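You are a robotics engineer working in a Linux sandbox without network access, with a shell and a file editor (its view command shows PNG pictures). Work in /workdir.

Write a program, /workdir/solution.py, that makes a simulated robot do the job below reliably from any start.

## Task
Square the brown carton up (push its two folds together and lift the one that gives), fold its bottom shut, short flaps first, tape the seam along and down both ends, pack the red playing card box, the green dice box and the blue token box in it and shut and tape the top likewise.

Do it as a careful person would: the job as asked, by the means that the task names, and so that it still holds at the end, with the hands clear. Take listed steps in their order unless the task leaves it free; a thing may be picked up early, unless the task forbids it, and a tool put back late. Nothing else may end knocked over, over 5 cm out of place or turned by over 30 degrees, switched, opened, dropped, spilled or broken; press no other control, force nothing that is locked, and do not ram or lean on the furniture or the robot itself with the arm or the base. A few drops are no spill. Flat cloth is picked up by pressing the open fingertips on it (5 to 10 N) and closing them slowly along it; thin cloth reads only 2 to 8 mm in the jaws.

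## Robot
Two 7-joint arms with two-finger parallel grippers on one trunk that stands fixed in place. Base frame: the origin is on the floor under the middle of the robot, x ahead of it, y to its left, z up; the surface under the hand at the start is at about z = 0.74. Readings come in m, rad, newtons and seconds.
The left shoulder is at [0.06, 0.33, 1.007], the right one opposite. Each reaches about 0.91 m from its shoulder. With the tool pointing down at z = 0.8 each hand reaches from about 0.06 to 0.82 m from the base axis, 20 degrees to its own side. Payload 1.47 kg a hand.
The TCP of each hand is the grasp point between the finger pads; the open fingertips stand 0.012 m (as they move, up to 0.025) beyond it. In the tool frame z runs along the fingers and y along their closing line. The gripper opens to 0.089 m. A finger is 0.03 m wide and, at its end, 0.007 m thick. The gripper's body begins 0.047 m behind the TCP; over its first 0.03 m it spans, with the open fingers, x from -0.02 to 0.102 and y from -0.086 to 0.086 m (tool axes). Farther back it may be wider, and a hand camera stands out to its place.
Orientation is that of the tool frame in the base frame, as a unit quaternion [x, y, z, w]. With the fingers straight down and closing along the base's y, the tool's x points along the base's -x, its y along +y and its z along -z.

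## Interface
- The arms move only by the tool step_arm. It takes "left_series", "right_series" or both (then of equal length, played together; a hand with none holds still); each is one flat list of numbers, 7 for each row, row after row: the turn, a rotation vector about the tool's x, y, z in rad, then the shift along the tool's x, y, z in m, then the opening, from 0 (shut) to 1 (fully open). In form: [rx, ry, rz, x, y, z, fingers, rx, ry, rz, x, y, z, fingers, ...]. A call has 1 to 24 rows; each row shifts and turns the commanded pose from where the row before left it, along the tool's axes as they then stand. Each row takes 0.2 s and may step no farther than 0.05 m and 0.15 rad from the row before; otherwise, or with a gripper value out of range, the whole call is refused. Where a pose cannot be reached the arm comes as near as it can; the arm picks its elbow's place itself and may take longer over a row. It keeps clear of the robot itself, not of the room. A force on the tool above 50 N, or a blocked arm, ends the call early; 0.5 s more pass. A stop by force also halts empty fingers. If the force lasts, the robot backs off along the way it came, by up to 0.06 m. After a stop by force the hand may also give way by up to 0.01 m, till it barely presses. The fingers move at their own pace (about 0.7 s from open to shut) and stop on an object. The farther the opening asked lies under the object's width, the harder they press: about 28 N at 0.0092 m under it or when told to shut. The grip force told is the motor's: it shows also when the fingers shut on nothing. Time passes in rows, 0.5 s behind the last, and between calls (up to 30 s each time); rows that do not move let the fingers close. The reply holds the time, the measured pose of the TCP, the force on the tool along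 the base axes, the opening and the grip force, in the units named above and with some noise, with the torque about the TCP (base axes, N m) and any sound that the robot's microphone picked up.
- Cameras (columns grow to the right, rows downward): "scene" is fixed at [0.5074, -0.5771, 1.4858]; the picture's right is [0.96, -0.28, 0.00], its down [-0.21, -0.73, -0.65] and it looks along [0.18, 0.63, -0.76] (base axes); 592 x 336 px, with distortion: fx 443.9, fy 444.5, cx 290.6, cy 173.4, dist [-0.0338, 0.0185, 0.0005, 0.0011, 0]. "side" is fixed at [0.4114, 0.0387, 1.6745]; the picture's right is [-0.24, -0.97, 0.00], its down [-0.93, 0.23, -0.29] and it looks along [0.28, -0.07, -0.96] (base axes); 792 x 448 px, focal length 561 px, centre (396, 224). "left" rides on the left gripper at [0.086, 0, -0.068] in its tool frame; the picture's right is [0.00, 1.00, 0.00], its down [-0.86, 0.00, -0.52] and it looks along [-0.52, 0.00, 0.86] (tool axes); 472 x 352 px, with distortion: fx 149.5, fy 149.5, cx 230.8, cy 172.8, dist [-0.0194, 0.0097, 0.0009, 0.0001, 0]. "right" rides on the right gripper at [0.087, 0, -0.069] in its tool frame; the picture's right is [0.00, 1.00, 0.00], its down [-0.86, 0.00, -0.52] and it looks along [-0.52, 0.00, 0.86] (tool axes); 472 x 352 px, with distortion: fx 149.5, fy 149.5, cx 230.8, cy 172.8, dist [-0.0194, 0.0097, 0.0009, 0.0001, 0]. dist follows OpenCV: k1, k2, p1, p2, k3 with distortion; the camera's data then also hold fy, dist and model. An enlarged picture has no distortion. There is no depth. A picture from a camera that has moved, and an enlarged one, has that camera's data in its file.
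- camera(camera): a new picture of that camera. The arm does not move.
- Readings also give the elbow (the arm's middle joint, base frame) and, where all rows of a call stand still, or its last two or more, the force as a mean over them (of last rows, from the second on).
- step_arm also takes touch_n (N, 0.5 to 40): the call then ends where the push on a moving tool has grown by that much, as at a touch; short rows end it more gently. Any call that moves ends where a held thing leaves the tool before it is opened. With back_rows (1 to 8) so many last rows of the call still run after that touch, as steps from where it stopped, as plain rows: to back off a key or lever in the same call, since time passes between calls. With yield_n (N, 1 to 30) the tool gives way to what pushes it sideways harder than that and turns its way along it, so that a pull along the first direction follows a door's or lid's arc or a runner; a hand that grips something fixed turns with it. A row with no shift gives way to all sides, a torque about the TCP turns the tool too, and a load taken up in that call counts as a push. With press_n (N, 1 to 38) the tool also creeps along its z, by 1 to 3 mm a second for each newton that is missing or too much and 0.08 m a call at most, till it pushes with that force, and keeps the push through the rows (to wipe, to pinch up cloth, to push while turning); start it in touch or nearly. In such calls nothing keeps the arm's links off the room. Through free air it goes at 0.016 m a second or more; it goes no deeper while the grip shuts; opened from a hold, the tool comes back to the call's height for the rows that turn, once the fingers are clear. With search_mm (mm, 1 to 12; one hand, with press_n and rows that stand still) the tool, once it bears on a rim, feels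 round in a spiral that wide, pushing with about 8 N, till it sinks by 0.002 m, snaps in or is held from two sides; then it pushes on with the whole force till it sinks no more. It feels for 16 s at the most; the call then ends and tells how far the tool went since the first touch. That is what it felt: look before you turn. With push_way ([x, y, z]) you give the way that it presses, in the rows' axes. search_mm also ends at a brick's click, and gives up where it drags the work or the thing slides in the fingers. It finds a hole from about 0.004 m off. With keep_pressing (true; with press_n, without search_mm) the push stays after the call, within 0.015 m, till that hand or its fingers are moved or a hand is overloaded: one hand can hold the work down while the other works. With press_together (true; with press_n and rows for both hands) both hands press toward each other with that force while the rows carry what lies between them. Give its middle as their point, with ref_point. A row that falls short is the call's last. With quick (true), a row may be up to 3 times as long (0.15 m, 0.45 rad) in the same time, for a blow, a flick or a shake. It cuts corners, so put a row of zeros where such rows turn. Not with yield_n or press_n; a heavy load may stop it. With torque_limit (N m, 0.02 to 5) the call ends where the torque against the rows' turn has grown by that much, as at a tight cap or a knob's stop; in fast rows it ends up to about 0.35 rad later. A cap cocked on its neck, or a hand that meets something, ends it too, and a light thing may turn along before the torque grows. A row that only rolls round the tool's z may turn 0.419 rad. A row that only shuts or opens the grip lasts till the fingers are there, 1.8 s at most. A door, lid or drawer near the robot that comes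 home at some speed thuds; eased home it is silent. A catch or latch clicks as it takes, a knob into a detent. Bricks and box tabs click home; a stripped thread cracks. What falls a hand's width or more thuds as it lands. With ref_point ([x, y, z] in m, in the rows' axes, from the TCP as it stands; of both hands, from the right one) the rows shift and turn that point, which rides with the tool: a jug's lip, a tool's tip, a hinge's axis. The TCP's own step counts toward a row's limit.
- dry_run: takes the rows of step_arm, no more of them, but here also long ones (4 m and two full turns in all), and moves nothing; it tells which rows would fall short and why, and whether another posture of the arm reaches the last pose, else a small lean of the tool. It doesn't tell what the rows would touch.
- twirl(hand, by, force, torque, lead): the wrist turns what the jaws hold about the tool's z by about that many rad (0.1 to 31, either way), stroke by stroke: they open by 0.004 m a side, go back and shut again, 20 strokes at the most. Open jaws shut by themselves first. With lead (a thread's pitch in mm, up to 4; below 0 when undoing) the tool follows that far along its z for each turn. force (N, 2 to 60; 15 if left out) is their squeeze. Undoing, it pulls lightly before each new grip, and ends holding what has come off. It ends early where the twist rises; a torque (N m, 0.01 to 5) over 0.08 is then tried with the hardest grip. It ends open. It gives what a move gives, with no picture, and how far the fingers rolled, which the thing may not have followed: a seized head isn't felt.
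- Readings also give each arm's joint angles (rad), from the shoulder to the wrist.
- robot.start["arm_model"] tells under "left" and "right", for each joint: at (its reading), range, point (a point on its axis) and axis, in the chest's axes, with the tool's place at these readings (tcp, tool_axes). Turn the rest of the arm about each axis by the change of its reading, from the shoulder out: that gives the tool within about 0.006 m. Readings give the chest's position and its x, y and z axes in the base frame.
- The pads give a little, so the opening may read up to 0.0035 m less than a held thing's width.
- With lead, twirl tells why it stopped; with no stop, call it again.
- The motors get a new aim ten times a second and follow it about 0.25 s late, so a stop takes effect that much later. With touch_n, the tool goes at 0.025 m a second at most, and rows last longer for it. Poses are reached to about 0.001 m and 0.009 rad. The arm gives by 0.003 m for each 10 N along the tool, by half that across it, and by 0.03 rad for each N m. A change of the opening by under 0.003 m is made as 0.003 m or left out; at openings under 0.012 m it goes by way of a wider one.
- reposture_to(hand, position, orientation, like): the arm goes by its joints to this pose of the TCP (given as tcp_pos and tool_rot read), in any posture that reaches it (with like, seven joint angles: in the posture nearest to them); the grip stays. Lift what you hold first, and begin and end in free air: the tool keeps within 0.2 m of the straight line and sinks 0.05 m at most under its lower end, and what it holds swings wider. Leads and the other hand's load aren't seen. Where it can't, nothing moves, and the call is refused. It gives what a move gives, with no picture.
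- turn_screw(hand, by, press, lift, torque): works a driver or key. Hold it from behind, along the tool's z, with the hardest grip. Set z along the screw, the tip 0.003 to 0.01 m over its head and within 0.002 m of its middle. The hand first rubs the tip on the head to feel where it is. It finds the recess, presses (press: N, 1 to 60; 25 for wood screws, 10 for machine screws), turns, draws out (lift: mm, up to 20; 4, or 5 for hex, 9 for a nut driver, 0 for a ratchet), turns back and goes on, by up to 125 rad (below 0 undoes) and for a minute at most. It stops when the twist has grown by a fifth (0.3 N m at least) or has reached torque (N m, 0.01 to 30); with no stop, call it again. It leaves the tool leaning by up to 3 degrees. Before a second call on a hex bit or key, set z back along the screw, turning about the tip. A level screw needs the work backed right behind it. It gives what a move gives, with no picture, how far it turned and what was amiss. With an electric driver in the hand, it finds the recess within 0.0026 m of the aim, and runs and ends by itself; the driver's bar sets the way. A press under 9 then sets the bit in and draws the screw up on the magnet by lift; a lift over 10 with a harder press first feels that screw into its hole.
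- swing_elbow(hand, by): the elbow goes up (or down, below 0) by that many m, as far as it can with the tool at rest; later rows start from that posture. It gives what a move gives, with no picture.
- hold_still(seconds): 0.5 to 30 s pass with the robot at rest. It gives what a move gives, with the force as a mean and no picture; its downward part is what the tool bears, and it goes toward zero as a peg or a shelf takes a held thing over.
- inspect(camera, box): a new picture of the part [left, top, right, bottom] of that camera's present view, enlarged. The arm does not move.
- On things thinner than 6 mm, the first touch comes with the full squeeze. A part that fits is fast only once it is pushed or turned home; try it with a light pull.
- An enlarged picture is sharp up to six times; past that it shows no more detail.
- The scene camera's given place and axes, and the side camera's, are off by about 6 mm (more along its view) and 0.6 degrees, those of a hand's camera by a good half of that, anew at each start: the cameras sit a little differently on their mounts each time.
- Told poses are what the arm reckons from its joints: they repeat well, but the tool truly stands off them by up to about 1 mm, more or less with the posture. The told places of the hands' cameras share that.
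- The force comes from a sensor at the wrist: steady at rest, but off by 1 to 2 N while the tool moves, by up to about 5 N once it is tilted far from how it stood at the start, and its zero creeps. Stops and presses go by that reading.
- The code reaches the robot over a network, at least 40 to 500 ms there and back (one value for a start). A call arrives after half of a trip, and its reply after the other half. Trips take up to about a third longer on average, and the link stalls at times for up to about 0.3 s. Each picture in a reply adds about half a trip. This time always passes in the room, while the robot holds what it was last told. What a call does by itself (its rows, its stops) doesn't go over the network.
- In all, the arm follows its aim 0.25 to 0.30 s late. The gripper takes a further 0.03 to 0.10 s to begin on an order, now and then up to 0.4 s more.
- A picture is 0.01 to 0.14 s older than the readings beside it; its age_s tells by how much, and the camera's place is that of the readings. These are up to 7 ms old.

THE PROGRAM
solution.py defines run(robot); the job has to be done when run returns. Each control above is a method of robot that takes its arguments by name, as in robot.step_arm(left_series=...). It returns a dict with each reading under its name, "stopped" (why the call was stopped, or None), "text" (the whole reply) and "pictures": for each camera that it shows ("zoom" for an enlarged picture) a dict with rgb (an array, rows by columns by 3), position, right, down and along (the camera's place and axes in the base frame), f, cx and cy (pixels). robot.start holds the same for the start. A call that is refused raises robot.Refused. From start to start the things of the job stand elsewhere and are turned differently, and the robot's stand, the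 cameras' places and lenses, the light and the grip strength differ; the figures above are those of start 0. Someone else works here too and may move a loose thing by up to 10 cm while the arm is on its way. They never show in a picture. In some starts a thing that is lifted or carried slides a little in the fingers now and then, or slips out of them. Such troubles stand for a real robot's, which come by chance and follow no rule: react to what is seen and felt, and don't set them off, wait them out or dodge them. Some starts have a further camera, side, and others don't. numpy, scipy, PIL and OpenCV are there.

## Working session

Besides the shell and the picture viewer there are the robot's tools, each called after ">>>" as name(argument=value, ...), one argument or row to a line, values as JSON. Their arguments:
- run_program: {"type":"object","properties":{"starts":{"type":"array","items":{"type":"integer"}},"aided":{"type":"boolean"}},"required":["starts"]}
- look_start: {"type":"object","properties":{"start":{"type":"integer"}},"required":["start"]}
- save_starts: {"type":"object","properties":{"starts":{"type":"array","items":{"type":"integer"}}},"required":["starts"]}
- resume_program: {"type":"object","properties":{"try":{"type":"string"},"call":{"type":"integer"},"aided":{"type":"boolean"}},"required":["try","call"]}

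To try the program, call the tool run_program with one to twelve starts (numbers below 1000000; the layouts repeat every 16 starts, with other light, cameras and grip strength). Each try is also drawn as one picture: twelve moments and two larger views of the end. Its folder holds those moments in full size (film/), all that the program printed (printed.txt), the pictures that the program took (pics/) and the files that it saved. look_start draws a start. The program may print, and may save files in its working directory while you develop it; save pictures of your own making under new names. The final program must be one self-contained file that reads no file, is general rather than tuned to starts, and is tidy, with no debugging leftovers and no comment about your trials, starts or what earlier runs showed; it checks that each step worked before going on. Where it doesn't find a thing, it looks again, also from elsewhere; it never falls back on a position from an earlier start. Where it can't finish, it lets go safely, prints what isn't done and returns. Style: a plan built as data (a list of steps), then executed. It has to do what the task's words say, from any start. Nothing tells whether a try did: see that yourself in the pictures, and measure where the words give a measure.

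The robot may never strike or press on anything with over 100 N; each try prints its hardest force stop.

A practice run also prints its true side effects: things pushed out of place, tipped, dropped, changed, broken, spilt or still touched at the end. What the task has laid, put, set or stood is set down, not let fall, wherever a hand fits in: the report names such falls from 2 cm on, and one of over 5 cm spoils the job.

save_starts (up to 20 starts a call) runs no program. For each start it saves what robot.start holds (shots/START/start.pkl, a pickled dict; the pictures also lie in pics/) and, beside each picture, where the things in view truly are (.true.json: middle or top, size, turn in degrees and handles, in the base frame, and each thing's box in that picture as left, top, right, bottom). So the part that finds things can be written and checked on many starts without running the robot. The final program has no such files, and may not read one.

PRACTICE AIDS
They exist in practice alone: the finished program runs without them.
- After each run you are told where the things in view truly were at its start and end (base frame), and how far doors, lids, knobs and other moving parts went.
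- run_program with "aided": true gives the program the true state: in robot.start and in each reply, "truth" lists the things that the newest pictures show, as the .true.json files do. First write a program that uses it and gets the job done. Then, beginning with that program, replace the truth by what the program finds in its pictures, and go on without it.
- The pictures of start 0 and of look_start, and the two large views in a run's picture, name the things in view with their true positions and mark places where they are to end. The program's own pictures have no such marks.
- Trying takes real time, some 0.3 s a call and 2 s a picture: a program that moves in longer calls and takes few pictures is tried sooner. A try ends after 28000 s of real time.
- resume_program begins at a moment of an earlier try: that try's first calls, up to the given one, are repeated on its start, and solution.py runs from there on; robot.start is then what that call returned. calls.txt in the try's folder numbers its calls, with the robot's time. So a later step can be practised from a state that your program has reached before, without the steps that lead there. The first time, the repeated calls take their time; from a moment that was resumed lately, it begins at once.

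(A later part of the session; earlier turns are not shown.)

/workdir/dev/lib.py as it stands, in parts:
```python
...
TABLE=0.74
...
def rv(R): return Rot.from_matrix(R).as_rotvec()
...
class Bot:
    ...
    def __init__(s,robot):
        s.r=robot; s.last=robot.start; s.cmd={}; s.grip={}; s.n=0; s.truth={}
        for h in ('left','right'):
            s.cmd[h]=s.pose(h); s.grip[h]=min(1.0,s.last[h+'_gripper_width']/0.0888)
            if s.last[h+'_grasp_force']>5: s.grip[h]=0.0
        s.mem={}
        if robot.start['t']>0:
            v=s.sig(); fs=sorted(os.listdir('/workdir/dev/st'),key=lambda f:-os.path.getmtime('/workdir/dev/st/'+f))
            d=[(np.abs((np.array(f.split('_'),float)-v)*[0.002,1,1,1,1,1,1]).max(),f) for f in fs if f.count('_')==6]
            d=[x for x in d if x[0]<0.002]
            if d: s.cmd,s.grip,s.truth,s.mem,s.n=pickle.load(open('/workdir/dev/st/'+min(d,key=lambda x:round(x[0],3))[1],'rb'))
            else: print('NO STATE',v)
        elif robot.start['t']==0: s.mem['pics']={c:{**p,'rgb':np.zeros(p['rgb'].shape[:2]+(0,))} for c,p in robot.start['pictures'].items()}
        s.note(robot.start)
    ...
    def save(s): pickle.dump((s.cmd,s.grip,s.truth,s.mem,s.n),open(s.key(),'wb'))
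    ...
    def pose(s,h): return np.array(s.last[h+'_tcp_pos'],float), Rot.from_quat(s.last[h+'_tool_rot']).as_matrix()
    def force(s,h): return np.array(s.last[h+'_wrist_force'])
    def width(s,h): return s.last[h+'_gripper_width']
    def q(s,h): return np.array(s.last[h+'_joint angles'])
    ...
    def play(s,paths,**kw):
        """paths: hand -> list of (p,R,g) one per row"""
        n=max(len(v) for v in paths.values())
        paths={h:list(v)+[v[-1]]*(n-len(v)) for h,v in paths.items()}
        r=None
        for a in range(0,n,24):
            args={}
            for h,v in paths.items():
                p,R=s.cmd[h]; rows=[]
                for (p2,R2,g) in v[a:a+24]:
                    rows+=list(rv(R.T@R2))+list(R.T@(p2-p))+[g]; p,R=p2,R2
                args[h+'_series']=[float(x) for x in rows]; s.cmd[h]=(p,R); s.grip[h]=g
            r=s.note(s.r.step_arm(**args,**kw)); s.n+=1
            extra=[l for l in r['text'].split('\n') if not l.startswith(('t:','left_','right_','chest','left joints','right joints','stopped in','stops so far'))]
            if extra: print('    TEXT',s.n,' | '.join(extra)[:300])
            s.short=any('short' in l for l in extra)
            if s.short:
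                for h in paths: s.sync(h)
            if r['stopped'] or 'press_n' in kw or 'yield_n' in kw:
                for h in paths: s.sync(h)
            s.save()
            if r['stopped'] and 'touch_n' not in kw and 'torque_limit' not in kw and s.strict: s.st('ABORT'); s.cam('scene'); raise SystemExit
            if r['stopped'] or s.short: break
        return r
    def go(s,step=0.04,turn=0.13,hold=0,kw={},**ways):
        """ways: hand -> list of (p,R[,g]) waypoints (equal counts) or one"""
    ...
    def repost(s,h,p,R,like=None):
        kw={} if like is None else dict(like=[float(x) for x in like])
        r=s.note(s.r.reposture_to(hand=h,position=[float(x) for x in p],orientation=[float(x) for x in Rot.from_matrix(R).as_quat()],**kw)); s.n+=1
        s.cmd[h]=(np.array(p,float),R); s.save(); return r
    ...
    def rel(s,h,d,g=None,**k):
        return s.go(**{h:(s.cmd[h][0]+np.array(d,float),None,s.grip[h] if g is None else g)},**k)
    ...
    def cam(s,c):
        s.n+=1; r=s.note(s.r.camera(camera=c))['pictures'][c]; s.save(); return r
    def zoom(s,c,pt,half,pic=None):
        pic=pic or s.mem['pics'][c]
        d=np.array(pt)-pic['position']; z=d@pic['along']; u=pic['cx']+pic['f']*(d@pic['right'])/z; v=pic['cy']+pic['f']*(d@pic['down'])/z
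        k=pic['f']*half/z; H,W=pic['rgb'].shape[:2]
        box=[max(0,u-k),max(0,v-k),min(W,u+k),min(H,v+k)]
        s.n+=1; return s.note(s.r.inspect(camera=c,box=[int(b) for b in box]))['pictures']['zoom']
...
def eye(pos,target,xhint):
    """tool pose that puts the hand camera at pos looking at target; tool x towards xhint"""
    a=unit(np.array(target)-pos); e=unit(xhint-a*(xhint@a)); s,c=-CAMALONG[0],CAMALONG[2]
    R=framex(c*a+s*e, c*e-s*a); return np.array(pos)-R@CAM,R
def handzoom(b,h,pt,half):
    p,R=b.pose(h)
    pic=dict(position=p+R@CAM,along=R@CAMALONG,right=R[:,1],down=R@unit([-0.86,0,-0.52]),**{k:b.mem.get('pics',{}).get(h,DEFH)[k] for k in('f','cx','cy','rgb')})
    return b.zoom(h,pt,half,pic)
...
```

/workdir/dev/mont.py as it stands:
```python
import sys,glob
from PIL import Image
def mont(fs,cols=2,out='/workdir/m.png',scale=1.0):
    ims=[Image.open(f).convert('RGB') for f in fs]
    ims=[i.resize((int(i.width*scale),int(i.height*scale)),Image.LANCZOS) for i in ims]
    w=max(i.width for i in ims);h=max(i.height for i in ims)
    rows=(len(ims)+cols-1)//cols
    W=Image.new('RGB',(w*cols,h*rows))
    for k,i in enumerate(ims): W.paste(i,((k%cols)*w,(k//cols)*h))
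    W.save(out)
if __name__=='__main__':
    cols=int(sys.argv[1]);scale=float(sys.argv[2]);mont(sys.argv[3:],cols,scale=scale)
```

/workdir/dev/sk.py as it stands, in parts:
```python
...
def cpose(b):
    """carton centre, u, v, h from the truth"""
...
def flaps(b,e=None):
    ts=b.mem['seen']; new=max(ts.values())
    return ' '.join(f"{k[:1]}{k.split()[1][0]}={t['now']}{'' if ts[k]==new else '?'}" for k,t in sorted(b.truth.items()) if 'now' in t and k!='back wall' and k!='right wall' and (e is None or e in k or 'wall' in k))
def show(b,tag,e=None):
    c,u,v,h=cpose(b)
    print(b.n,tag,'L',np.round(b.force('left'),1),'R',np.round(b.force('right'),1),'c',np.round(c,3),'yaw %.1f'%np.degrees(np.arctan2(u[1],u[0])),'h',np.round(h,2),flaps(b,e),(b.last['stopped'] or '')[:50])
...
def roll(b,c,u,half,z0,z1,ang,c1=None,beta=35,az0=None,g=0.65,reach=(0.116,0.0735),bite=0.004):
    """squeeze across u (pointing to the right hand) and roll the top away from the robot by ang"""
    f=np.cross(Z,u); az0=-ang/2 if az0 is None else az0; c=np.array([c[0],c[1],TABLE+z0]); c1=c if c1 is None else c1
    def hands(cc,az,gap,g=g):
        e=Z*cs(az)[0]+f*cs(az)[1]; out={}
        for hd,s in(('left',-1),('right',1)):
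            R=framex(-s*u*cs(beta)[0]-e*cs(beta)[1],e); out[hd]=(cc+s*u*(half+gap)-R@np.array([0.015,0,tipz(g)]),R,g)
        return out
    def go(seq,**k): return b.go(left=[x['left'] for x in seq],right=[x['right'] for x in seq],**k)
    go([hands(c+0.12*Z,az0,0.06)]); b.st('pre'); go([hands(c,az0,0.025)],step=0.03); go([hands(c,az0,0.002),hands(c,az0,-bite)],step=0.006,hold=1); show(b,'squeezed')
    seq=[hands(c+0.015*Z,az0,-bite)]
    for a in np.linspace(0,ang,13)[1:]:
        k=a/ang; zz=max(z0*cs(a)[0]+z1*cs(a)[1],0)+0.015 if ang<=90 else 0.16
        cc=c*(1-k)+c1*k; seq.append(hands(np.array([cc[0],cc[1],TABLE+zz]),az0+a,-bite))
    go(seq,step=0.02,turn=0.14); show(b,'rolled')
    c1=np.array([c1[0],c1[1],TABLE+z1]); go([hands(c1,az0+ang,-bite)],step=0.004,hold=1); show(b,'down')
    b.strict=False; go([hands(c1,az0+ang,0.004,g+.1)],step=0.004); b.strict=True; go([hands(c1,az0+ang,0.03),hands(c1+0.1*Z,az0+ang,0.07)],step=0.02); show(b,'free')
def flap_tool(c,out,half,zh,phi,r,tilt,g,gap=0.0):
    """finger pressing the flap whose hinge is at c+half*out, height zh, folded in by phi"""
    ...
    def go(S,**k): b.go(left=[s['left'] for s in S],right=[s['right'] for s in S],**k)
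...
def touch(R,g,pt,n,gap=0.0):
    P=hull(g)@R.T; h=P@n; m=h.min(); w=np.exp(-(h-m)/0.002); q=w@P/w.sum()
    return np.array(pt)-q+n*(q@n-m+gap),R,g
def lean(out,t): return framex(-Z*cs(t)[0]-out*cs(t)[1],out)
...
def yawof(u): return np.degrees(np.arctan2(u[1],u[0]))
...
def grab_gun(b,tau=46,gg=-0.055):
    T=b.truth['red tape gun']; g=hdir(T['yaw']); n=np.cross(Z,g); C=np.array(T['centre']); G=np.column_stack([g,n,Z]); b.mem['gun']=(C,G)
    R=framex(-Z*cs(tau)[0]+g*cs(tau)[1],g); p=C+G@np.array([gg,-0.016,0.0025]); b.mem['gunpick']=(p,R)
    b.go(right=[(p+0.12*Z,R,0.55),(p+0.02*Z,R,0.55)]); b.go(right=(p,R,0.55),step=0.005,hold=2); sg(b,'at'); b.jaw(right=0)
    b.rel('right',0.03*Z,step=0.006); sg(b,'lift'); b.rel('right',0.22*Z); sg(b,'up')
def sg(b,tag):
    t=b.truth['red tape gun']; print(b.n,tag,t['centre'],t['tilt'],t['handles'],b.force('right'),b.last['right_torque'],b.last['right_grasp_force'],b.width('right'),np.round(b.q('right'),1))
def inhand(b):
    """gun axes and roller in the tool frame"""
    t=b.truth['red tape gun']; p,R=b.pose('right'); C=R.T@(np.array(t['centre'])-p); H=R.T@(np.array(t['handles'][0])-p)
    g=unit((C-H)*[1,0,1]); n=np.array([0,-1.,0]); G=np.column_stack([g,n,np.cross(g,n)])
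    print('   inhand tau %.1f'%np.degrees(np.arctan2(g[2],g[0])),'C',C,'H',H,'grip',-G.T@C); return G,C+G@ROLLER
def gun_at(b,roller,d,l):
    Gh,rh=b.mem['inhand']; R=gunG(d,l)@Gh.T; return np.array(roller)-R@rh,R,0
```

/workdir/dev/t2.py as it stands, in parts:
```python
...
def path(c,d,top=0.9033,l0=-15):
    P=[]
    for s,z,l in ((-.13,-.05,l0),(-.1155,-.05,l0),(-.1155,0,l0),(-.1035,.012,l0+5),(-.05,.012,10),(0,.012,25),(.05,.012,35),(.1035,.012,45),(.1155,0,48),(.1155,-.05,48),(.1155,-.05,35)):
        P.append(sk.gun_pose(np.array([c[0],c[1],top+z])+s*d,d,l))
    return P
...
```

>>> resume_program(
  try="026_start9",
  call=53,
  aided=true,
)

```text
start 9: the program ran to its end; ended at 154 s after 20 calls; force stops 0; side effects: prize carton back bottom is still touched; prize carton front bottom is still touched; picture: runs/030_start9/film.png
truly, at the start (base frame, m): brown carton middle [0.554, -0.09, 0.742], turned -97.0 degrees; red playing card box middle [0.437, 0.085, 0.75], turned 177.0 degrees; brown carton inside top [0.515, -0.085, 0.813], turned -97.0 degrees; green dice box middle [0.586, 0.078, 0.758], turned -167.0 degrees; blue token box middle [0.704, 0.138, 0.756], turned 75.0 degrees; brown carton back wall middle [0.536, -0.229, 0.751], turned to 178.0 degrees (shut 90.0, open 0.0); brown carton back bottom flap middle [0.455, -0.219, 0.751], turned to 0.0 degrees (shut 90.0, open 0.0); brown carton back top flap middle [0.616, -0.24, 0.751], turned to 0.0 degrees (shut 90.0, open 0.0); brown carton right top flap middle [0.609, -0.269, 0.744], turned to -0.0 degrees (shut 90.0, open 0.0); brown carton left wall middle [0.558, -0.06, 0.748], turned to 2.0 degrees (shut 90.0, open 0.0); brown carton front bottom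 flap middle [0.473, -0.08, 0.742], turned to 0.0 degrees (shut 90.0, open 0.0); brown carton front top flap middle [0.635, -0.101, 0.742], turned to 0.0 degrees (shut 90.0, open 0.0); brown carton left bottom flap middle [0.481, -0.05, 0.748], turned to 0.0 degrees (shut 90.0, open 0.0); brown carton left top flap middle [0.635, -0.07, 0.748], turned to 0.0 degrees (shut 90.0, open 0.0); red tape gun middle [0.72, -0.455, 0.769], turned -10.0 degrees; valve spool middle [0.561, -0.615, 0.764], turned -87.0 degrees
truly, at the end (base frame, m): brown carton middle [0.443, -0.178, 0.856], turned -64.0 degrees; red playing card box middle [0.437, 0.085, 0.75], turned 177.0 degrees; brown carton inside top [0.507, -0.146, 0.896], turned -64.0 degrees; green dice box middle [0.586, 0.078, 0.758], turned -167.0 degrees; blue token box middle [0.704, 0.138, 0.756], turned 75.0 degrees; brown carton left bottom flap middle [0.478, -0.087, 0.899], turned to 89.2 degrees (shut 90.0, open 0.0); brown carton back bottom flap middle [0.54, -0.13, 0.907], turned to 82.0 degrees (shut 90.0, open 0.0); brown carton front bottom flap middle [0.475, -0.162, 0.906], turned to 83.1 degrees (shut 90.0, open 0.0); brown carton left wall middle [0.462, -0.055, 0.856], turned to 90.1 degrees (shut 90.0, open 0.0); brown carton back wall middle [0.571, -0.114, 0.856], turned to 89.9 degrees (shut 90.0, open 0.0); brown carton right bottom flap middle [0.536, -0.205, 0.899], turned to 89.2 degrees (shut 90.0, open 0.0); brown carton left top flap middle [0.462, -0.055, 0.779], turned to -0.0 degrees (shut 90.0, open 0.0); brown carton right wall middle [0.552, -0.237, 0.856], turned to 90.1 degrees (shut 90.0, open 0.0); brown carton back top flap middle [0.571, -0.114, 0.775], turned to 0.3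 degrees (shut 90.0, open 0.0); brown carton front top flap middle [0.444, -0.178, 0.775], turned to 1.7 degrees (shut 90.0, open 0.0); brown carton right top flap middle [0.552, -0.237, 0.779], turned to -0.0 degrees (shut 90.0, open 0.0)
truly, parts that move: brown carton back wall turns from 90 (shut) to 0 (open) degrees: 178 at the start, 87.2 to 178 on the way, 89.9 at the end; brown carton back bottom flap turns from 90 (shut) to 0 (open) degrees: 0 at the start, -1.2 to 82.7 on the way, 82 at the end; brown carton back top flap turns from 90 (shut) to 0 (open) degrees: 0 at the start, 0 to 0.6 on the way, 0.3 at the end; brown carton right top flap turns from 90 (shut) to 0 (open) degrees: -0 at the start, -0 to -0 on the way, -0 at the end; brown carton left wall turns from 90 (shut) to 0 (open) degrees: 2 at the start, 2 to 92.8 on the way, 90.1 at the end; brown carton front bottom flap turns from 90 (shut) to 0 (open) degrees: 0 at the start, -0.8 to 85.6 on the way, 83.1 at the end; brown carton front top flap turns from 90 (shut) to 0 (open) degrees: 0 at the start, 0 to 3.4 on the way, 1.7 at the end; brown carton left bottom flap turns from 90 (shut) to 0 (open) degrees: 0 at the start, 0 to 161.4 on the way, 89.2 at the end
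52 start L [-0.1 -0.1  0. ] R [-0.3  0.5 -0.2] c [ 0.546 -0.132  0.814] yaw -96.8 h [ 0.99 -0.12  0.  ] bb=0.0 bt=0.0 fb=0.0 ft=0.5 lb=-0.0 lt=-0.0 lw=92.3 rb=-0.0 rt=-0.0 
54 squeezed L [0.5 7.5 1.5] R [ 0.4 -8.   1.7] c [ 0.548 -0.132  0.814] yaw -97.1 h [ 0.99 -0.12  0.  ] lw=90.2 
    TEXT 58 right hand out of reach, approached as far as the arm can: row 8 (row 8: the arm is stretched; short by 0.018 m and 0.0 rad)
58 free L [-0.2  1.   0.3] R [-0.1 -2.2  1.5] c [ 0.518 -0.141  0.856] yaw -72.4 h [-0.  0. -1.] lw=90.8 
61 short in L [ 1.2 -1.8  2.4] R [0.2 2.4 2.1] c [ 0.518 -0.141  0.856] yaw -72.5 h [-0.  0. -1.] bb=-1.1 fb=-0.8 lb=161.4 lw=90.2 rb=164.6 
62 short out L [ 0.1  0.  -0.4] R [ 0.5 -0.4  0.1] c [ 0.518 -0.14   0.856] yaw -72.7 h [-0.  0. -1.] bb=-1.1 fb=-0.8 lb=84.9 lw=89.9 rb=86.5 
64 50 L [-5.1 -2.2  2.1] R [7.4 1.2 1.6] c [ 0.509 -0.146  0.856] yaw -63.7 h [-0.  0. -1.] bb=32.5 fb=51.2 lb=86.1 lw=90.9 rb=87.6 
65 90 L [-2.2 -1.   3.9] R [ 5.5 -0.6  7. ] c [ 0.508 -0.146  0.856] yaw -63.7 h [-0.  0. -1.] bb=81.8 fb=85.6 lb=89.3 lw=91.0 rb=89.5 
66 long out L [ 0.2 -0.1  0. ] R [ 0.6 -0.9  0.2] c [ 0.507 -0.145  0.856] yaw -64.0 h [-0.  0. -1.] bb=40.7 fb=43.1 lb=86.8 lw=90.8 rb=87.0 
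70 seam L [0.3 0.8 9. ] R [ 0.   0.5 -0.4] c [ 0.507 -0.146  0.856] yaw -63.5 h [-0.  0. -1.] bb=82.7 fb=84.0 lb=89.2 lw=90.1 rb=89.3 
[71] ABORT t=154 stop=stopped in row 1 (left hand): the held thing left the tool; the commanded pose is now the measured one
   l p=[ 0.4849 -0.0945  0.9396] err=[0. 0. 0.] 0.0deg F=[-1.   2.1  6.2] w=0.0265
   r p=[ 0.4998 -0.4199  1.0501] err=[-0.2  0.1  0.1] 0.3deg F=[-0.1  0.5 -0.4] w=0.0000
```

```bash
cd /workdir; python - <<'E'
s=open('dev/lib.py').read()
s=s.replace("""            s.save()
            if r['stopped'] and 'touch_n'""","""            s.save()
            if r['stopped'] and 'held thing left' in r['stopped'] and not s.holding:
                k=int(r['stopped'].split('row ')[1].split()[0].strip(':,'))
                return s.play({h:v[a+k-1:] for h,v in paths.items()},**kw)
            if r['stopped'] and 'touch_n'""")
s=s.replace("    strict=True\n","    strict=True; holding=False\n")
open('dev/lib.py','w').write(s)
E
tail -4 runs/030_start9/calls.txt
cat > solution.py <<'E'
import sys,time; sys.path.insert(0,'/workdir/dev')
from sk import *
def run(robot):
    b=Bot(robot); c,u=b.mem['c']; top=TABLE+0.116+0.04725; d=-u
    R=lean(-u,25); at=lambda z,g:touch(R,g,np.array([c[0],c[1],top+z])-0.06*u,Z)
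    b.go(left=[at(-0.002,0.3),at(-0.003,0.2)],step=0.005,hold=3); show(b,'seam2','bottom'); b.cam('left'); b.cam('right')
    grab_gun(b); b.cam('right'); b.mem['inhand']=inhand(b); b.save(); b.holding=True
    P=lambda s,z,l:gun_at(b,np.array([c[0],c[1],top+z])+s*d,d,l)
    p,R,_=P(-0.16,0.0,-15); print(p,R)
    b.repost('right',p,R,[1.6,-1.3,-1.2,2.2,-1.4,0.9,-2.5]); sg(b,'near'); print(b.last['right_elbow']); b.cam('scene'); b.cam('right'); b.cam('left')
E
```

```text
70 149.6 s step_arm
71 152.2 s step_arm
72 153.7 s step_arm
73 153.8 s camera
```

>>> resume_program(
  try="030_start9",
  call=72,
  aided=true,
)

```text
start 9: the program crashed; ended at 167 s after 10 calls; force stops 0; side effects: prize carton back bottom is still touched; prize carton front bottom is still touched; prize tape gun is still touched; picture: runs/031_start9/film.png
truly, at the start (base frame, m): brown carton middle [0.554, -0.09, 0.742], turned -97.0 degrees; red playing card box middle [0.437, 0.085, 0.75], turned 177.0 degrees; brown carton inside top [0.515, -0.085, 0.813], turned -97.0 degrees; green dice box middle [0.586, 0.078, 0.758], turned -167.0 degrees; blue token box middle [0.704, 0.138, 0.756], turned 75.0 degrees; brown carton back wall middle [0.536, -0.229, 0.751], turned to 178.0 degrees (shut 90.0, open 0.0); brown carton back bottom flap middle [0.455, -0.219, 0.751], turned to 0.0 degrees (shut 90.0, open 0.0); brown carton back top flap middle [0.616, -0.24, 0.751], turned to 0.0 degrees (shut 90.0, open 0.0); brown carton right top flap middle [0.609, -0.269, 0.744], turned to -0.0 degrees (shut 90.0, open 0.0); brown carton left wall middle [0.558, -0.06, 0.748], turned to 2.0 degrees (shut 90.0, open 0.0); brown carton front bottom flap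 middle [0.473, -0.08, 0.742], turned to 0.0 degrees (shut 90.0, open 0.0); brown carton front top flap middle [0.635, -0.101, 0.742], turned to 0.0 degrees (shut 90.0, open 0.0); brown carton left bottom flap middle [0.481, -0.05, 0.748], turned to 0.0 degrees (shut 90.0, open 0.0); brown carton left top flap middle [0.635, -0.07, 0.748], turned to 0.0 degrees (shut 90.0, open 0.0); red tape gun middle [0.72, -0.455, 0.769], turned -10.0 degrees; valve spool middle [0.561, -0.615, 0.764], turned -87.0 degrees
truly, at the end (base frame, m): brown carton middle [0.443, -0.178, 0.856], turned -64.0 degrees; red playing card box middle [0.437, 0.085, 0.75], turned 177.0 degrees; brown carton inside top [0.507, -0.146, 0.896], turned -64.0 degrees; green dice box middle [0.586, 0.078, 0.758], turned -167.0 degrees; blue token box middle [0.704, 0.138, 0.756], turned 75.0 degrees; brown carton left bottom flap middle [0.478, -0.087, 0.898], turned to 90.0 degrees (shut 90.0, open 0.0); brown carton back bottom flap middle [0.54, -0.13, 0.902], turned to 90.3 degrees (shut 90.0, open 0.0); brown carton front bottom flap middle [0.475, -0.162, 0.902], turned to 90.3 degrees (shut 90.0, open 0.0); red tape gun middle [0.72, -0.453, 1.019], turned -10.0 degrees; brown carton left wall middle [0.462, -0.055, 0.856], turned to 90.1 degrees (shut 90.0, open 0.0); brown carton back wall middle [0.572, -0.114, 0.856], turned to 89.9 degrees (shut 90.0, open 0.0); brown carton right bottom flap middle [0.537, -0.205, 0.898], turned to 90.0 degrees (shut 90.0, open 0.0); brown carton left top flap middle [0.462, -0.055, 0.779], turned to -0.0 degrees (shut 90.0, open 0.0); brown carton right wall middle [0.553, -0.237, 0.856], turned to 90.1 degrees (shut 90.0, open 0.0); brown carton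 back top flap middle [0.571, -0.114, 0.775], turned to 0.5 degrees (shut 90.0, open 0.0); brown carton right top flap middle [0.553, -0.237, 0.779], turned to -0.0 degrees (shut 90.0, open 0.0)
truly, parts that move: brown carton back wall turns from 90 (shut) to 0 (open) degrees: 178 at the start, 87.2 to 178 on the way, 89.9 at the end; brown carton back bottom flap turns from 90 (shut) to 0 (open) degrees: 0 at the start, -1.2 to 90.3 on the way, 90.3 at the end; brown carton back top flap turns from 90 (shut) to 0 (open) degrees: 0 at the start, 0 to 0.6 on the way, 0.5 at the end; brown carton right top flap turns from 90 (shut) to 0 (open) degrees: -0 at the start, -0 to -0 on the way, -0 at the end; brown carton left wall turns from 90 (shut) to 0 (open) degrees: 2 at the start, 2 to 92.8 on the way, 90.1 at the end; brown carton front bottom flap turns from 90 (shut) to 0 (open) degrees: 0 at the start, -0.8 to 90.3 on the way, 90.3 at the end; brown carton front top flap turns from 90 (shut) to 0 (open) degrees: 0 at the start, 0 to 3.4 on the way, 1.5 at the end; brown carton left bottom flap turns from 90 (shut) to 0 (open) degrees: 0 at the start, 0 to 161.4 on the way, 90 at the end
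73 seam2 L [-0.3  1.1  9.4] R [-0.1  0.6 -0.5] c [ 0.507 -0.146  0.856] yaw -63.4 h [-0.  0. -1.] bb=90.3 fb=90.3 lb=90.0 lw=90.1 rb=90.0 
77 at [0.72, -0.455, 0.769] 0 [[0.625, -0.456, 0.769]] [-0.3  1.2 -0.1] [-0.13, -0.09, -0.13] 0.1 0.0488 [-0.6  0.8  0.5  2.2  0.4 -0.6 -0.6]
79 lift [0.72, -0.452, 0.798] 0 [[0.624, -0.453, 0.797]] [-0.1  1.4 -4.4] [-0.18, 0.25, -0.16] 23.8 0.0221 [-0.6  0.7  0.5  2.2  0.4 -0.5 -0.6]
80 up [0.72, -0.453, 1.018] 0 [[0.625, -0.453, 1.018]] [ 0.2  1.4 -4.9] [-0.19, 0.22, -0.16] 23.3 0.0221 [-0.   0.1 -0.1  2.2  0.3  0.1 -0.3]
   inhand tau 46.3 C [ 0.0353 -0.0173  0.0413] H [-0.0294 -0.0011 -0.0264] grip [-0.0542 -0.0173  0.003 ]
[ 0.6112 -0.3645  1.0837] [[-0.7286 -0.4235  0.5383]
 [-0.1566  0.8681  0.471 ]
 [-0.6668  0.2588 -0.6988]]
Traceback (most recent call last):
  File "solution.py", line 10, in run
    b.repost('right',p,R,[1.6,-1.3,-1.2,2.2,-1.4,0.9,-2.5]); sg(b,'near'); print(b.last['right_elbow']); b.cam('scene'); b.cam('right'); b.cam('left')
    ~~~~~~~~^^^^^^^^^^^^^^^^^^^^^^^^^^^^^^^^^^^^^^^^^^^^^^^
  File "/workdir/dev/lib.py", line 89, in repost
    r=s.note(s.r.reposture_to(hand=h,position=[float(x) for x in p],orientation=[float(x) for x in Rot.from_matrix(R).as_quat()],**kw)); s.n+=1
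             ~~~~~~~~~~~~~~~~^^^^^^^^^^^^^^^^^^^^^^^^^^^^^^^^^^^^^^^^^^^^^^^^^^^^^^^^^^^^^^^^^^^^^^^^^^^^^^^^^^^^^^^^^^^^^^^^^^^^^^^^^
Refused: it found no way there; nothing moved
```

```bash
cd /workdir; tail -2 runs/031_start9/calls.txt; cat >> dev/lib.py <<'E'
def dry(b,h,W):
    p,R=b.cmd[h]; rows=[]
    for w in W: rows+=list(rv(R.T@w[1]))+list(R.T@(w[0]-p))+[b.grip[h]]; p,R=w[:2]
    r=b.r.dry_run(**{h+'_series':[float(x) for x in rows]}); print('DRY',r['text'][:500]); return r
E
cat > solution.py <<'E'
import sys,time; sys.path.insert(0,'/workdir/dev')
from sk import *
def run(robot):
    b=Bot(robot); c,u=b.mem['c']; top=TABLE+0.116+0.04725; d=-u; b.holding=True
    b.mem['inhand']=inhand(b)
    P=lambda s,z,l:gun_at(b,np.array([c[0],c[1],top+z])+s*d,d,l)
    dry(b,'right',[P(-0.17,0.05,-15),P(-0.1155,-0.05,-15),P(-0.1155,0,-15),P(-0.1035,0.012,-10),P(-0.03,0.012,0)])
    b.go(right=P(-0.17,0.05,-15)); sg(b,'near'); print(b.last['right_elbow']); inhand(b)
    if b.short: return
    b.go(right=P(-0.135,-0.05,-15),hold=2); sg(b,'wall'); b.cam('scene'); b.cam('right')
    b.go(right=P(-0.108,-0.05,-15),step=0.003,kw=dict(touch_n=3)); show(b,'touch','bottom'); sg(b,'touch')
    p,R=b.pose('right'); r=p+R@b.mem['inhand'][1]; print('roller s',(r-c)@d,(r-c)@np.cross(Z,d),r[2]-top); b.cam('scene'); b.cam('right')
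E
```

```text
80 166.7 s step_arm
81 166.8 s camera
```

>>> resume_program(
  try="031_start9",
  call=81,
  aided=true,
)

```text
start 9: the program ran to its end; ended at 177 s after 8 calls; force stops 0; side effects: prize carton back bottom is still touched; prize carton front bottom is still touched; prize tape gun is still touched; picture: runs/032_start9/film.png
truly, at the start (base frame, m): brown carton middle [0.554, -0.09, 0.742], turned -97.0 degrees; red playing card box middle [0.437, 0.085, 0.75], turned 177.0 degrees; brown carton inside top [0.515, -0.085, 0.813], turned -97.0 degrees; green dice box middle [0.586, 0.078, 0.758], turned -167.0 degrees; blue token box middle [0.704, 0.138, 0.756], turned 75.0 degrees; brown carton back wall middle [0.536, -0.229, 0.751], turned to 178.0 degrees (shut 90.0, open 0.0); brown carton back bottom flap middle [0.455, -0.219, 0.751], turned to 0.0 degrees (shut 90.0, open 0.0); brown carton back top flap middle [0.616, -0.24, 0.751], turned to 0.0 degrees (shut 90.0, open 0.0); brown carton right top flap middle [0.609, -0.269, 0.744], turned to -0.0 degrees (shut 90.0, open 0.0); brown carton left wall middle [0.558, -0.06, 0.748], turned to 2.0 degrees (shut 90.0, open 0.0); brown carton front bottom flap middle [0.473, -0.08, 0.742], turned to 0.0 degrees (shut 90.0, open 0.0); brown carton front top flap middle [0.635, -0.101, 0.742], turned to 0.0 degrees (shut 90.0, open 0.0); brown carton left bottom flap middle [0.481, -0.05, 0.748], turned to 0.0 degrees (shut 90.0, open 0.0); brown carton left top flap middle [0.635, -0.07, 0.748], turned to 0.0 degrees (shut 90.0, open 0.0); red tape gun middle [0.72, -0.455, 0.769], turned -10.0 degrees; valve spool middle [0.561, -0.615, 0.764], turned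 -87.0 degrees
truly, at the end (base frame, m): brown carton middle [0.443, -0.178, 0.856], turned -64.0 degrees; red playing card box middle [0.437, 0.085, 0.75], turned 177.0 degrees; brown carton inside top [0.507, -0.146, 0.896], turned -64.0 degrees; green dice box middle [0.586, 0.078, 0.758], turned -167.0 degrees; blue token box middle [0.704, 0.138, 0.756], turned 75.0 degrees; brown carton left bottom flap middle [0.478, -0.086, 0.899], turned to 89.5 degrees (shut 90.0, open 0.0); brown carton back bottom flap middle [0.54, -0.129, 0.904], turned to 87.5 degrees (shut 90.0, open 0.0); brown carton front bottom flap middle [0.475, -0.162, 0.904], turned to 87.8 degrees (shut 90.0, open 0.0); red tape gun middle [0.595, -0.325, 0.977], turned 117.0 degrees; brown carton left wall middle [0.462, -0.054, 0.856], turned to 90.1 degrees (shut 90.0, open 0.0); brown carton back wall middle [0.572, -0.114, 0.856], turned to 89.9 degrees (shut 90.0, open 0.0); brown carton right bottom flap middle [0.536, -0.205, 0.899], turned to 89.5 degrees (shut 90.0, open 0.0); brown carton left top flap middle [0.462, -0.054, 0.779], turned to -0.0 degrees (shut 90.0, open 0.0); brown carton right wall middle [0.552, -0.237, 0.856], turned to 90.1 degrees (shut 90.0, open 0.0); brown carton back top flap middle [0.571, -0.114, 0.775], turned to 0.8 degrees (shut 90.0, open 0.0); brown carton right top flap middle [0.552, -0.237, 0.779], turned to -0.0 degrees (shut 90.0, open 0.0)
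truly, parts that move: brown carton back wall turns from 90 (shut) to 0 (open) degrees: 178 at the start, 89.9 to 178 on the way, 89.9 at the end; brown carton back bottom flap turns from 90 (shut) to 0 (open) degrees: 0 at the start, 0 to 90.3 on the way, 87.5 at the end; brown carton back top flap turns from 90 (shut) to 0 (open) degrees: 0 at the start, 0 to 0.8 on the way, 0.8 at the end; brown carton right top flap turns from 90 (shut) to 0 (open) degrees: -0 at the start, -0 to -0 on the way, -0 at the end; brown carton left wall turns from 90 (shut) to 0 (open) degrees: 2 at the start, 2 to 90.1 on the way, 90.1 at the end; brown carton front bottom flap turns from 90 (shut) to 0 (open) degrees: 0 at the start, 0 to 90.3 on the way, 87.8 at the end; brown carton front top flap turns from 90 (shut) to 0 (open) degrees: 0 at the start, 0 to 1.7 on the way, 1.5 at the end; brown carton left bottom flap turns from 90 (shut) to 0 (open) degrees: 0 at the start, 0 to 90 on the way, 89.5 at the end
   inhand tau 49.1 C [ 0.032  -0.0173  0.0447] H [-0.0294 -0.0003 -0.026 ] grip [-0.0547 -0.0173  0.0051]
DRY every row is in reach
82 near [0.619, -0.374, 1.077] 90 [[0.623, -0.381, 1.172]] [ 1.1  0.  -4.1] [-0.03, 0.15, 0.06] 23.9 0.0221 [ 0.  -0.1 -0.3  1.9  0.7  1.   2.2]
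[0.093, -0.3451, 1.302]
   inhand tau 48.5 C [ 0.033  -0.0171  0.0445] H [-0.0293 -0.0001 -0.0258] grip [-0.0551 -0.0171  0.0048]
83 wall [0.604, -0.342, 0.977] 90 [[0.607, -0.35, 1.072]] [ 1.2  0.4 -3.9] [-0.09, 0.17, 0.04] 23.8 0.0221 [ 0.1 -0.1 -0.3  2.1  0.9  0.8  2. ]
86 touch L [-1.5  2.   5.1] R [ 1.7  0.  -3.8] c [ 0.507 -0.146  0.856] yaw -63.7 h [ 0.  0. -1.] bb=87.6 fb=87.8 lb=89.5 lw=90.1 rb=89.5 stopped in row 9 (right hand): the force on the to
86 touch [0.595, -0.324, 0.978] 90 [[0.598, -0.33, 1.073]] [ 1.7  0.  -3.8] [-0.22, 0.14, 0.05] 23.5 0.0221 [ 0.1 -0.1 -0.2  2.2  0.8  0.7  2.1]
roller s -0.11510413619828112 -0.0005518121142750702 -0.04958899439234565
```

```bash
cd /workdir; ls runs/032_start9/pics/*.png; tail -3 runs/032_start9/calls.txt; python dev/mont.py 2 1.0 $(ls runs/032_start9/pics/*.png | tail -2)
```

```text
runs/032_start9/pics/112_right.png
runs/032_start9/pics/117_scene.png
runs/032_start9/pics/118_right.png
runs/032_start9/pics/120_scene.png
runs/032_start9/pics/121_right.png
87 176.9 s step_arm
88 177.0 s camera
89 177.2 s camera
```

View /workdir/m.png

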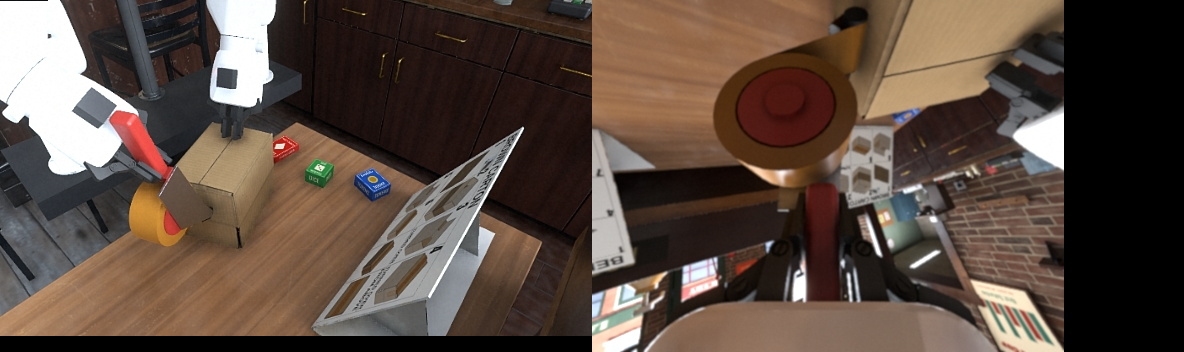

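```bash
cd /workdir; cat > solution.py <<'E'
import sys,time; sys.path.insert(0,'/workdir/dev')
from sk import *
def run(robot):
    b=Bot(robot); c,u=b.mem['c']; top=TABLE+0.116+0.04725; d=-u; b.holding=True; w=np.cross(Z,d)
    P=lambda s,z,l:gun_at(b,np.array([c[0],c[1],top+z])+s*d,d,l)
    F0=np.array([1.2,0.4,-3.9])
    def log(tag):
        p,R=b.pose('right'); r=p+R@b.mem['inhand'][1]-[c[0],c[1],top]; F=b.force('right')-F0; cc,uu,_,_=cpose(b)
        print(b.n,tag,'roller',np.round([1e3*r@d,1e3*r@w,1e3*r[2]],1),'F',np.round([F@d,F@w,F[2]],1),'L',np.round(b.force('left'),1),'box',np.round([1e3*(cc-c)@d,1e3*(cc-c)@w,1e3*(cc-c)[2],yawof(uu)],1),flaps(b,'bottom'),b.width('right'))
    b.rel('left',-0.002*Z,step=0.002,hold=2); log('press')
    for s,z,l in ((-.1095,-.05,-15),(-.1095,-.035,-15),(-.1095,-.015,-15),(-.110,0,-15),(-.107,.007,-13),(-.1,.0105,-10),(-.085,.0105,-6),(-.06,.0105,0),(-.03,.0105,5)):
        b.go(right=P(s,z,l),step=0.005,hold=2); log((s,z))
        if z==-.015 or s==-.085: b.cam('right')
    b.cam('right'); b.cam('scene'); b.zoom('scene',c+0.1*u+0.03*Z,0.12); b.cam('left'); inhand(b)
E
```

```text
(no output)
```

>>> resume_program(
  try="032_start9",
  call=89,
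  aided=true,
)

```text
start 9: the program ran to its end; ended at 198 s after 16 calls; force stops 0; side effects: prize carton back bottom is still touched; prize carton front bottom is still touched; prize tape gun is still touched; picture: runs/033_start9/film.png
truly, at the start (base frame, m): brown carton middle [0.554, -0.09, 0.742], turned -97.0 degrees; red playing card box middle [0.437, 0.085, 0.75], turned 177.0 degrees; brown carton inside top [0.515, -0.085, 0.813], turned -97.0 degrees; green dice box middle [0.586, 0.078, 0.758], turned -167.0 degrees; blue token box middle [0.704, 0.138, 0.756], turned 75.0 degrees; brown carton back wall middle [0.536, -0.229, 0.751], turned to 178.0 degrees (shut 90.0, open 0.0); brown carton back bottom flap middle [0.455, -0.219, 0.751], turned to 0.0 degrees (shut 90.0, open 0.0); brown carton back top flap middle [0.616, -0.24, 0.751], turned to 0.0 degrees (shut 90.0, open 0.0); brown carton right top flap middle [0.609, -0.269, 0.744], turned to -0.0 degrees (shut 90.0, open 0.0); brown carton left wall middle [0.558, -0.06, 0.748], turned to 2.0 degrees (shut 90.0, open 0.0); brown carton front bottom flap middle [0.473, -0.08, 0.742], turned to 0.0 degrees (shut 90.0, open 0.0); brown carton front top flap middle [0.635, -0.101, 0.742], turned to 0.0 degrees (shut 90.0, open 0.0); brown carton left bottom flap middle [0.481, -0.05, 0.748], turned to 0.0 degrees (shut 90.0, open 0.0); brown carton left top flap middle [0.635, -0.07, 0.748], turned to 0.0 degrees (shut 90.0, open 0.0); red tape gun middle [0.72, -0.455, 0.769], turned -10.0 degrees; valve spool middle [0.561, -0.615, 0.764], turned -87.0 degrees
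truly, at the end (base frame, m): brown carton middle [0.443, -0.177, 0.856], turned -64.0 degrees; red playing card box middle [0.437, 0.085, 0.75], turned 177.0 degrees; brown carton inside top [0.508, -0.146, 0.896], turned -64.0 degrees; green dice box middle [0.586, 0.078, 0.758], turned -167.0 degrees; blue token box middle [0.704, 0.138, 0.756], turned 75.0 degrees; brown carton left bottom flap middle [0.478, -0.086, 0.898], turned to 89.6 degrees (shut 90.0, open 0.0); brown carton back bottom flap middle [0.54, -0.129, 0.903], turned to 89.3 degrees (shut 90.0, open 0.0); brown carton front bottom flap middle [0.475, -0.161, 0.902], turned to 89.4 degrees (shut 90.0, open 0.0); red tape gun middle [0.536, -0.206, 1.061], turned -62.0 degrees; brown carton left wall middle [0.463, -0.054, 0.856], turned to 90.1 degrees (shut 90.0, open 0.0); brown carton back wall middle [0.572, -0.113, 0.856], turned to 89.9 degrees (shut 90.0, open 0.0); brown carton right bottom flap middle [0.537, -0.205, 0.898], turned to 89.6 degrees (shut 90.0, open 0.0); brown carton left top flap middle [0.463, -0.054, 0.779], turned to -0.0 degrees (shut 90.0, open 0.0); brown carton right wall middle [0.553, -0.237, 0.856], turned to 90.1 degrees (shut 90.0, open 0.0); brown carton back top flap middle [0.571, -0.114, 0.775], turned to 1.3 degrees (shut 90.0, open 0.0); brown carton right top flap middle [0.552, -0.237, 0.779], turned to -0.0 degrees (shut 90.0, open 0.0)
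truly, parts that move: brown carton back wall turns from 90 (shut) to 0 (open) degrees: 178 at the start, 89.9 to 178 on the way, 89.9 at the end; brown carton back bottom flap turns from 90 (shut) to 0 (open) degrees: 0 at the start, 0 to 90.3 on the way, 89.3 at the end; brown carton back top flap turns from 90 (shut) to 0 (open) degrees: 0 at the start, 0 to 1.3 on the way, 1.3 at the end; brown carton right top flap turns from 90 (shut) to 0 (open) degrees: -0 at the start, -0 to -0 on the way, -0 at the end; brown carton left wall turns from 90 (shut) to 0 (open) degrees: 2 at the start, 2 to 90.1 on the way, 90.1 at the end; brown carton front bottom flap turns from 90 (shut) to 0 (open) degrees: 0 at the start, 0 to 90.3 on the way, 89.4 at the end; brown carton front top flap turns from 90 (shut) to 0 (open) degrees: 0 at the start, 0 to 0 on the way, 0 at the end; brown carton left bottom flap turns from 90 (shut) to 0 (open) degrees: 0 at the start, 0 to 90 on the way, 89.6 at the end
89 press roller [-115.5   -1.1  -49.4] F [-1.8 -0.   0.3] L [-1.6  2.2  6.3] box [ -0.4  -0.2  -0.  -63.7] bb=88.2 fb=88.4 lb=89.6 lw=90.1 rb=89.6 0.0221
90 (-0.1095, -0.05) roller [-114.7   -0.7  -49.6] F [-4.9  0.4  0.4] L [-1.7  2.2  6.1] box [ -0.4  -0.2  -0.  -63.7] bb=88.4 fb=88.6 lb=89.6 lw=90.1 rb=89.6 0.0221
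    TEXT 91 heard: rip
91 (-0.1095, -0.035) roller [-114.1   -0.6  -36. ] F [-4.1  0.2 -0.3] L [-1.6  2.2  5.8] box [ -0.3   0.   -0.  -63.9] bb=88.6 fb=88.8 lb=89.6 lw=90.1 rb=89.6 0.0221
92 (-0.1095, -0.015) roller [-114.2   -0.4  -16. ] F [-3.9  0.2 -0.5] L [-1.6  2.4  5.9] box [ -0.2   0.1  -0.  -63.9] bb=88.6 fb=88.8 lb=89.6 lw=90.1 rb=89.6 0.0221
    TEXT 94 heard: rip
94 (-0.11, 0) roller [-113.5   -0.     0.5] F [-3.4  0.2  0.8] L [-1.7  2.3  5.8] box [ -0.2   0.1  -0.  -63.9] bb=88.6 fb=88.8 lb=89.6 lw=90.1 rb=89.6 0.0221
    TEXT 95 heard: rip
95 (-0.107, 0.007) roller [-106.9   -0.7    7.4] F [-1.3  0.3  0.4] L [-1.5  2.1  5.7] box [ -0.2   0.1  -0.  -63.9] bb=88.6 fb=88.8 lb=89.6 lw=90.1 rb=89.6 0.0221
96 (-0.1, 0.0105) roller [-100.8   -1.1   13.8] F [-2.6  0.1  3.9] L [-1.3  2.1  5.6] box [ -0.2   0.1  -0.  -63.9] bb=88.6 fb=88.9 lb=89.6 lw=90.1 rb=89.6 0.0221
    TEXT 97 heard: rip
97 (-0.085, 0.0105) roller [-82.8  -0.4  13.6] F [-0.2  0.2  6.4] L [-0.8  1.6  4.7] box [ -0.3   0.   -0.  -63.9] bb=89.2 fb=89.4 lb=89.6 lw=90.1 rb=89.6 0.0221
    TEXT 99 heard: rip
99 (-0.06, 0.0105) roller [-57.1  -0.2  13.6] F [-0.1  0.2  5.8] L [-0.7  1.6  4.6] box [ -0.3   0.   -0.  -63.9] bb=89.3 fb=89.4 lb=89.6 lw=90.1 rb=89.6 0.0221
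    TEXT 100 heard: rip, rip
100 (-0.03, 0.0105) roller [-27.9  -1.   13.6] F [-0.2 -0.   6.7] L [-0.6  1.4  4.5] box [ -0.3   0.   -0.  -63.9] bb=89.3 fb=89.4 lb=89.6 lw=90.1 rb=89.6 0.0221
   inhand tau 49.1 C [ 0.033  -0.0168  0.0447] H [-0.0283  0.     -0.026 ] grip [-0.0553 -0.0168  0.0043]
```

```bash
cd /workdir; ls runs/033_start9/pics/*.png; tail -1 runs/033_start9/calls.txt; python dev/mont.py 3 1.0 $(ls runs/033_start9/pics/*.png | tail -6)
```

```text
runs/033_start9/pics/123_right.png
runs/033_start9/pics/128_right.png
runs/033_start9/pics/134_right.png
runs/033_start9/pics/138_right.png
runs/033_start9/pics/139_scene.png
runs/033_start9/pics/140_zoom.png
runs/033_start9/pics/141_left.png
105 198.3 s camera
```

View /workdir/m.png

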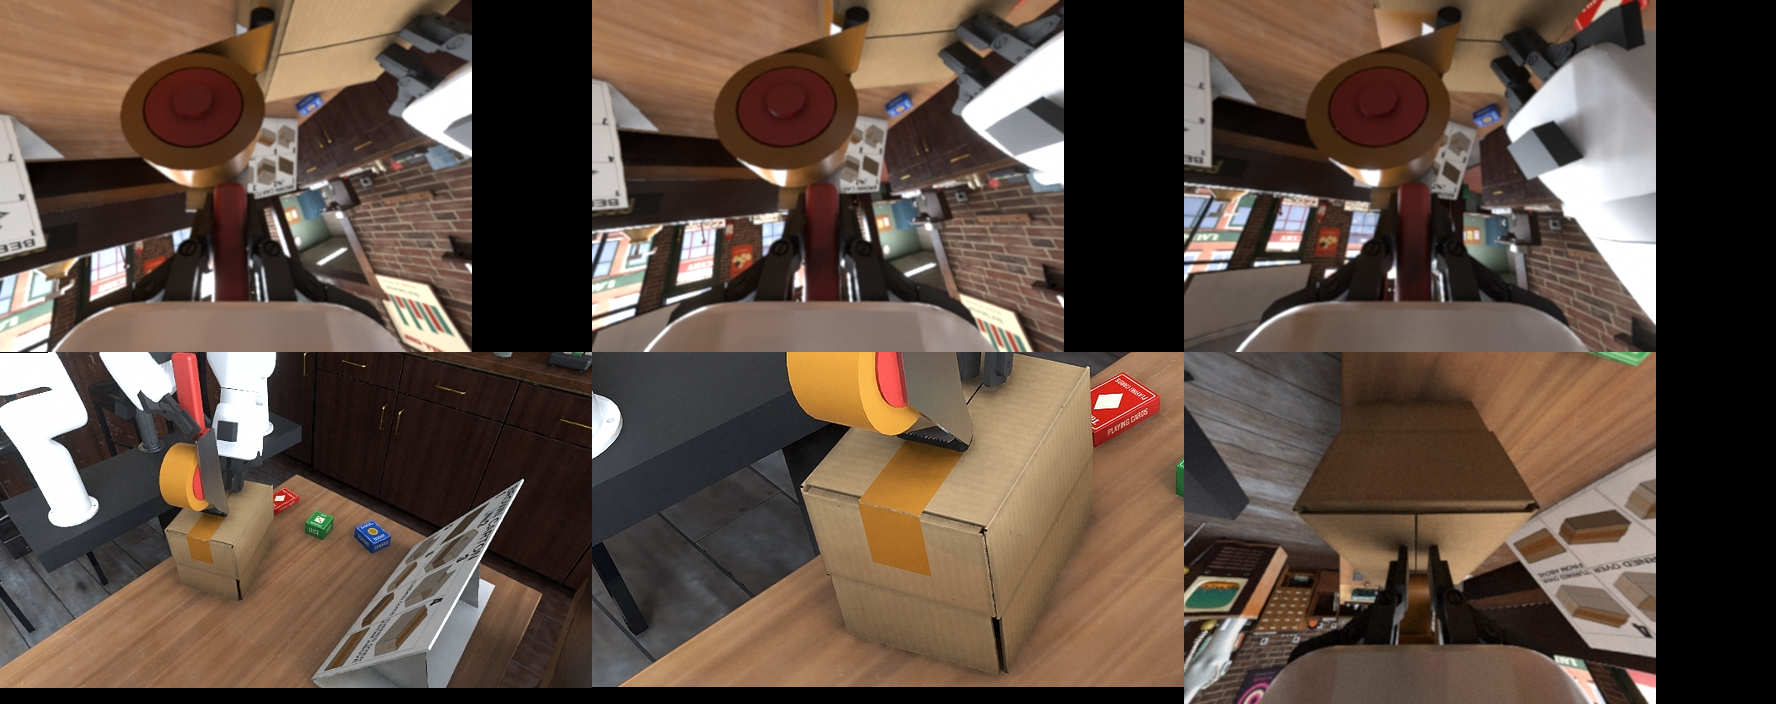

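```bash
cd /workdir
cat > solution.py <<'E'
import sys,time; sys.path.insert(0,'/workdir/dev')
from sk import *
def run(robot):
    b=Bot(robot); c,u=b.mem['c']; top=TABLE+0.116+0.04725; d=-u; b.holding=True; w=np.cross(Z,d)
    P=lambda s,z,l:gun_at(b,np.array([c[0],c[1],top+z])+s*d,d,l)
    F0=np.array([1.2,0.4,-3.9])
    def log(tag):
        p,R=b.pose('right'); r=p+R@b.mem['inhand'][1]-[c[0],c[1],top]; F=b.force('right')-F0; cc,uu,_,_=cpose(b)
        print(b.n,tag,'roller',np.round([1e3*r@d,1e3*r@w,1e3*r[2]],1),'F',np.round([F@d,F@w,F[2]],1),'box',np.round([1e3*(cc-c)@d,1e3*(cc-c)@w,1e3*(cc-c)[2],yawof(uu)],1),flaps(b,'bottom')[:16],np.round(b.q('right'),1))
    b.holding=False; b.go(left=[(b.cmd['left'][0]+0.02*Z+0.01*d,None),([0.5,0.33,1.0],None)]); b.holding=True; log('left off'); b.cam('scene')
    for s,z,l in ((0.02,.0105,20),(.06,.0105,35),(.1,.0105,45),(.110,.008,45),(.114,0,45),(.1145,-.015,45),(.1145,-.03,45),(.1145,-.05,45),(.1145,-.05,40),(.1145,-.05,35),(.1145,-.055,30),(.1145,-.06,25)):
        b.go(right=P(s,z,l),step=0.005,turn=0.06,hold=2); log((s,z,l))
        if z==-.05 and l==45: b.cam('right')
    b.cam('right'); b.go(right=P(.15,-.05,25),step=0.005,hold=2); log('away'); b.cam('right'); b.go(right=P(.16,.05,25),step=0.02,hold=2); log('up')
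    b.go(right=P(-.15,.1,0)); b.cam('scene'); b.go(left=eye(c+0.25*d+0.2*Z,c+0.1*d,d)); b.cam('left'); handzoom(b,'left',c+0.1*d+0.03*Z,0.1)
E
```

```text
(no output)
```

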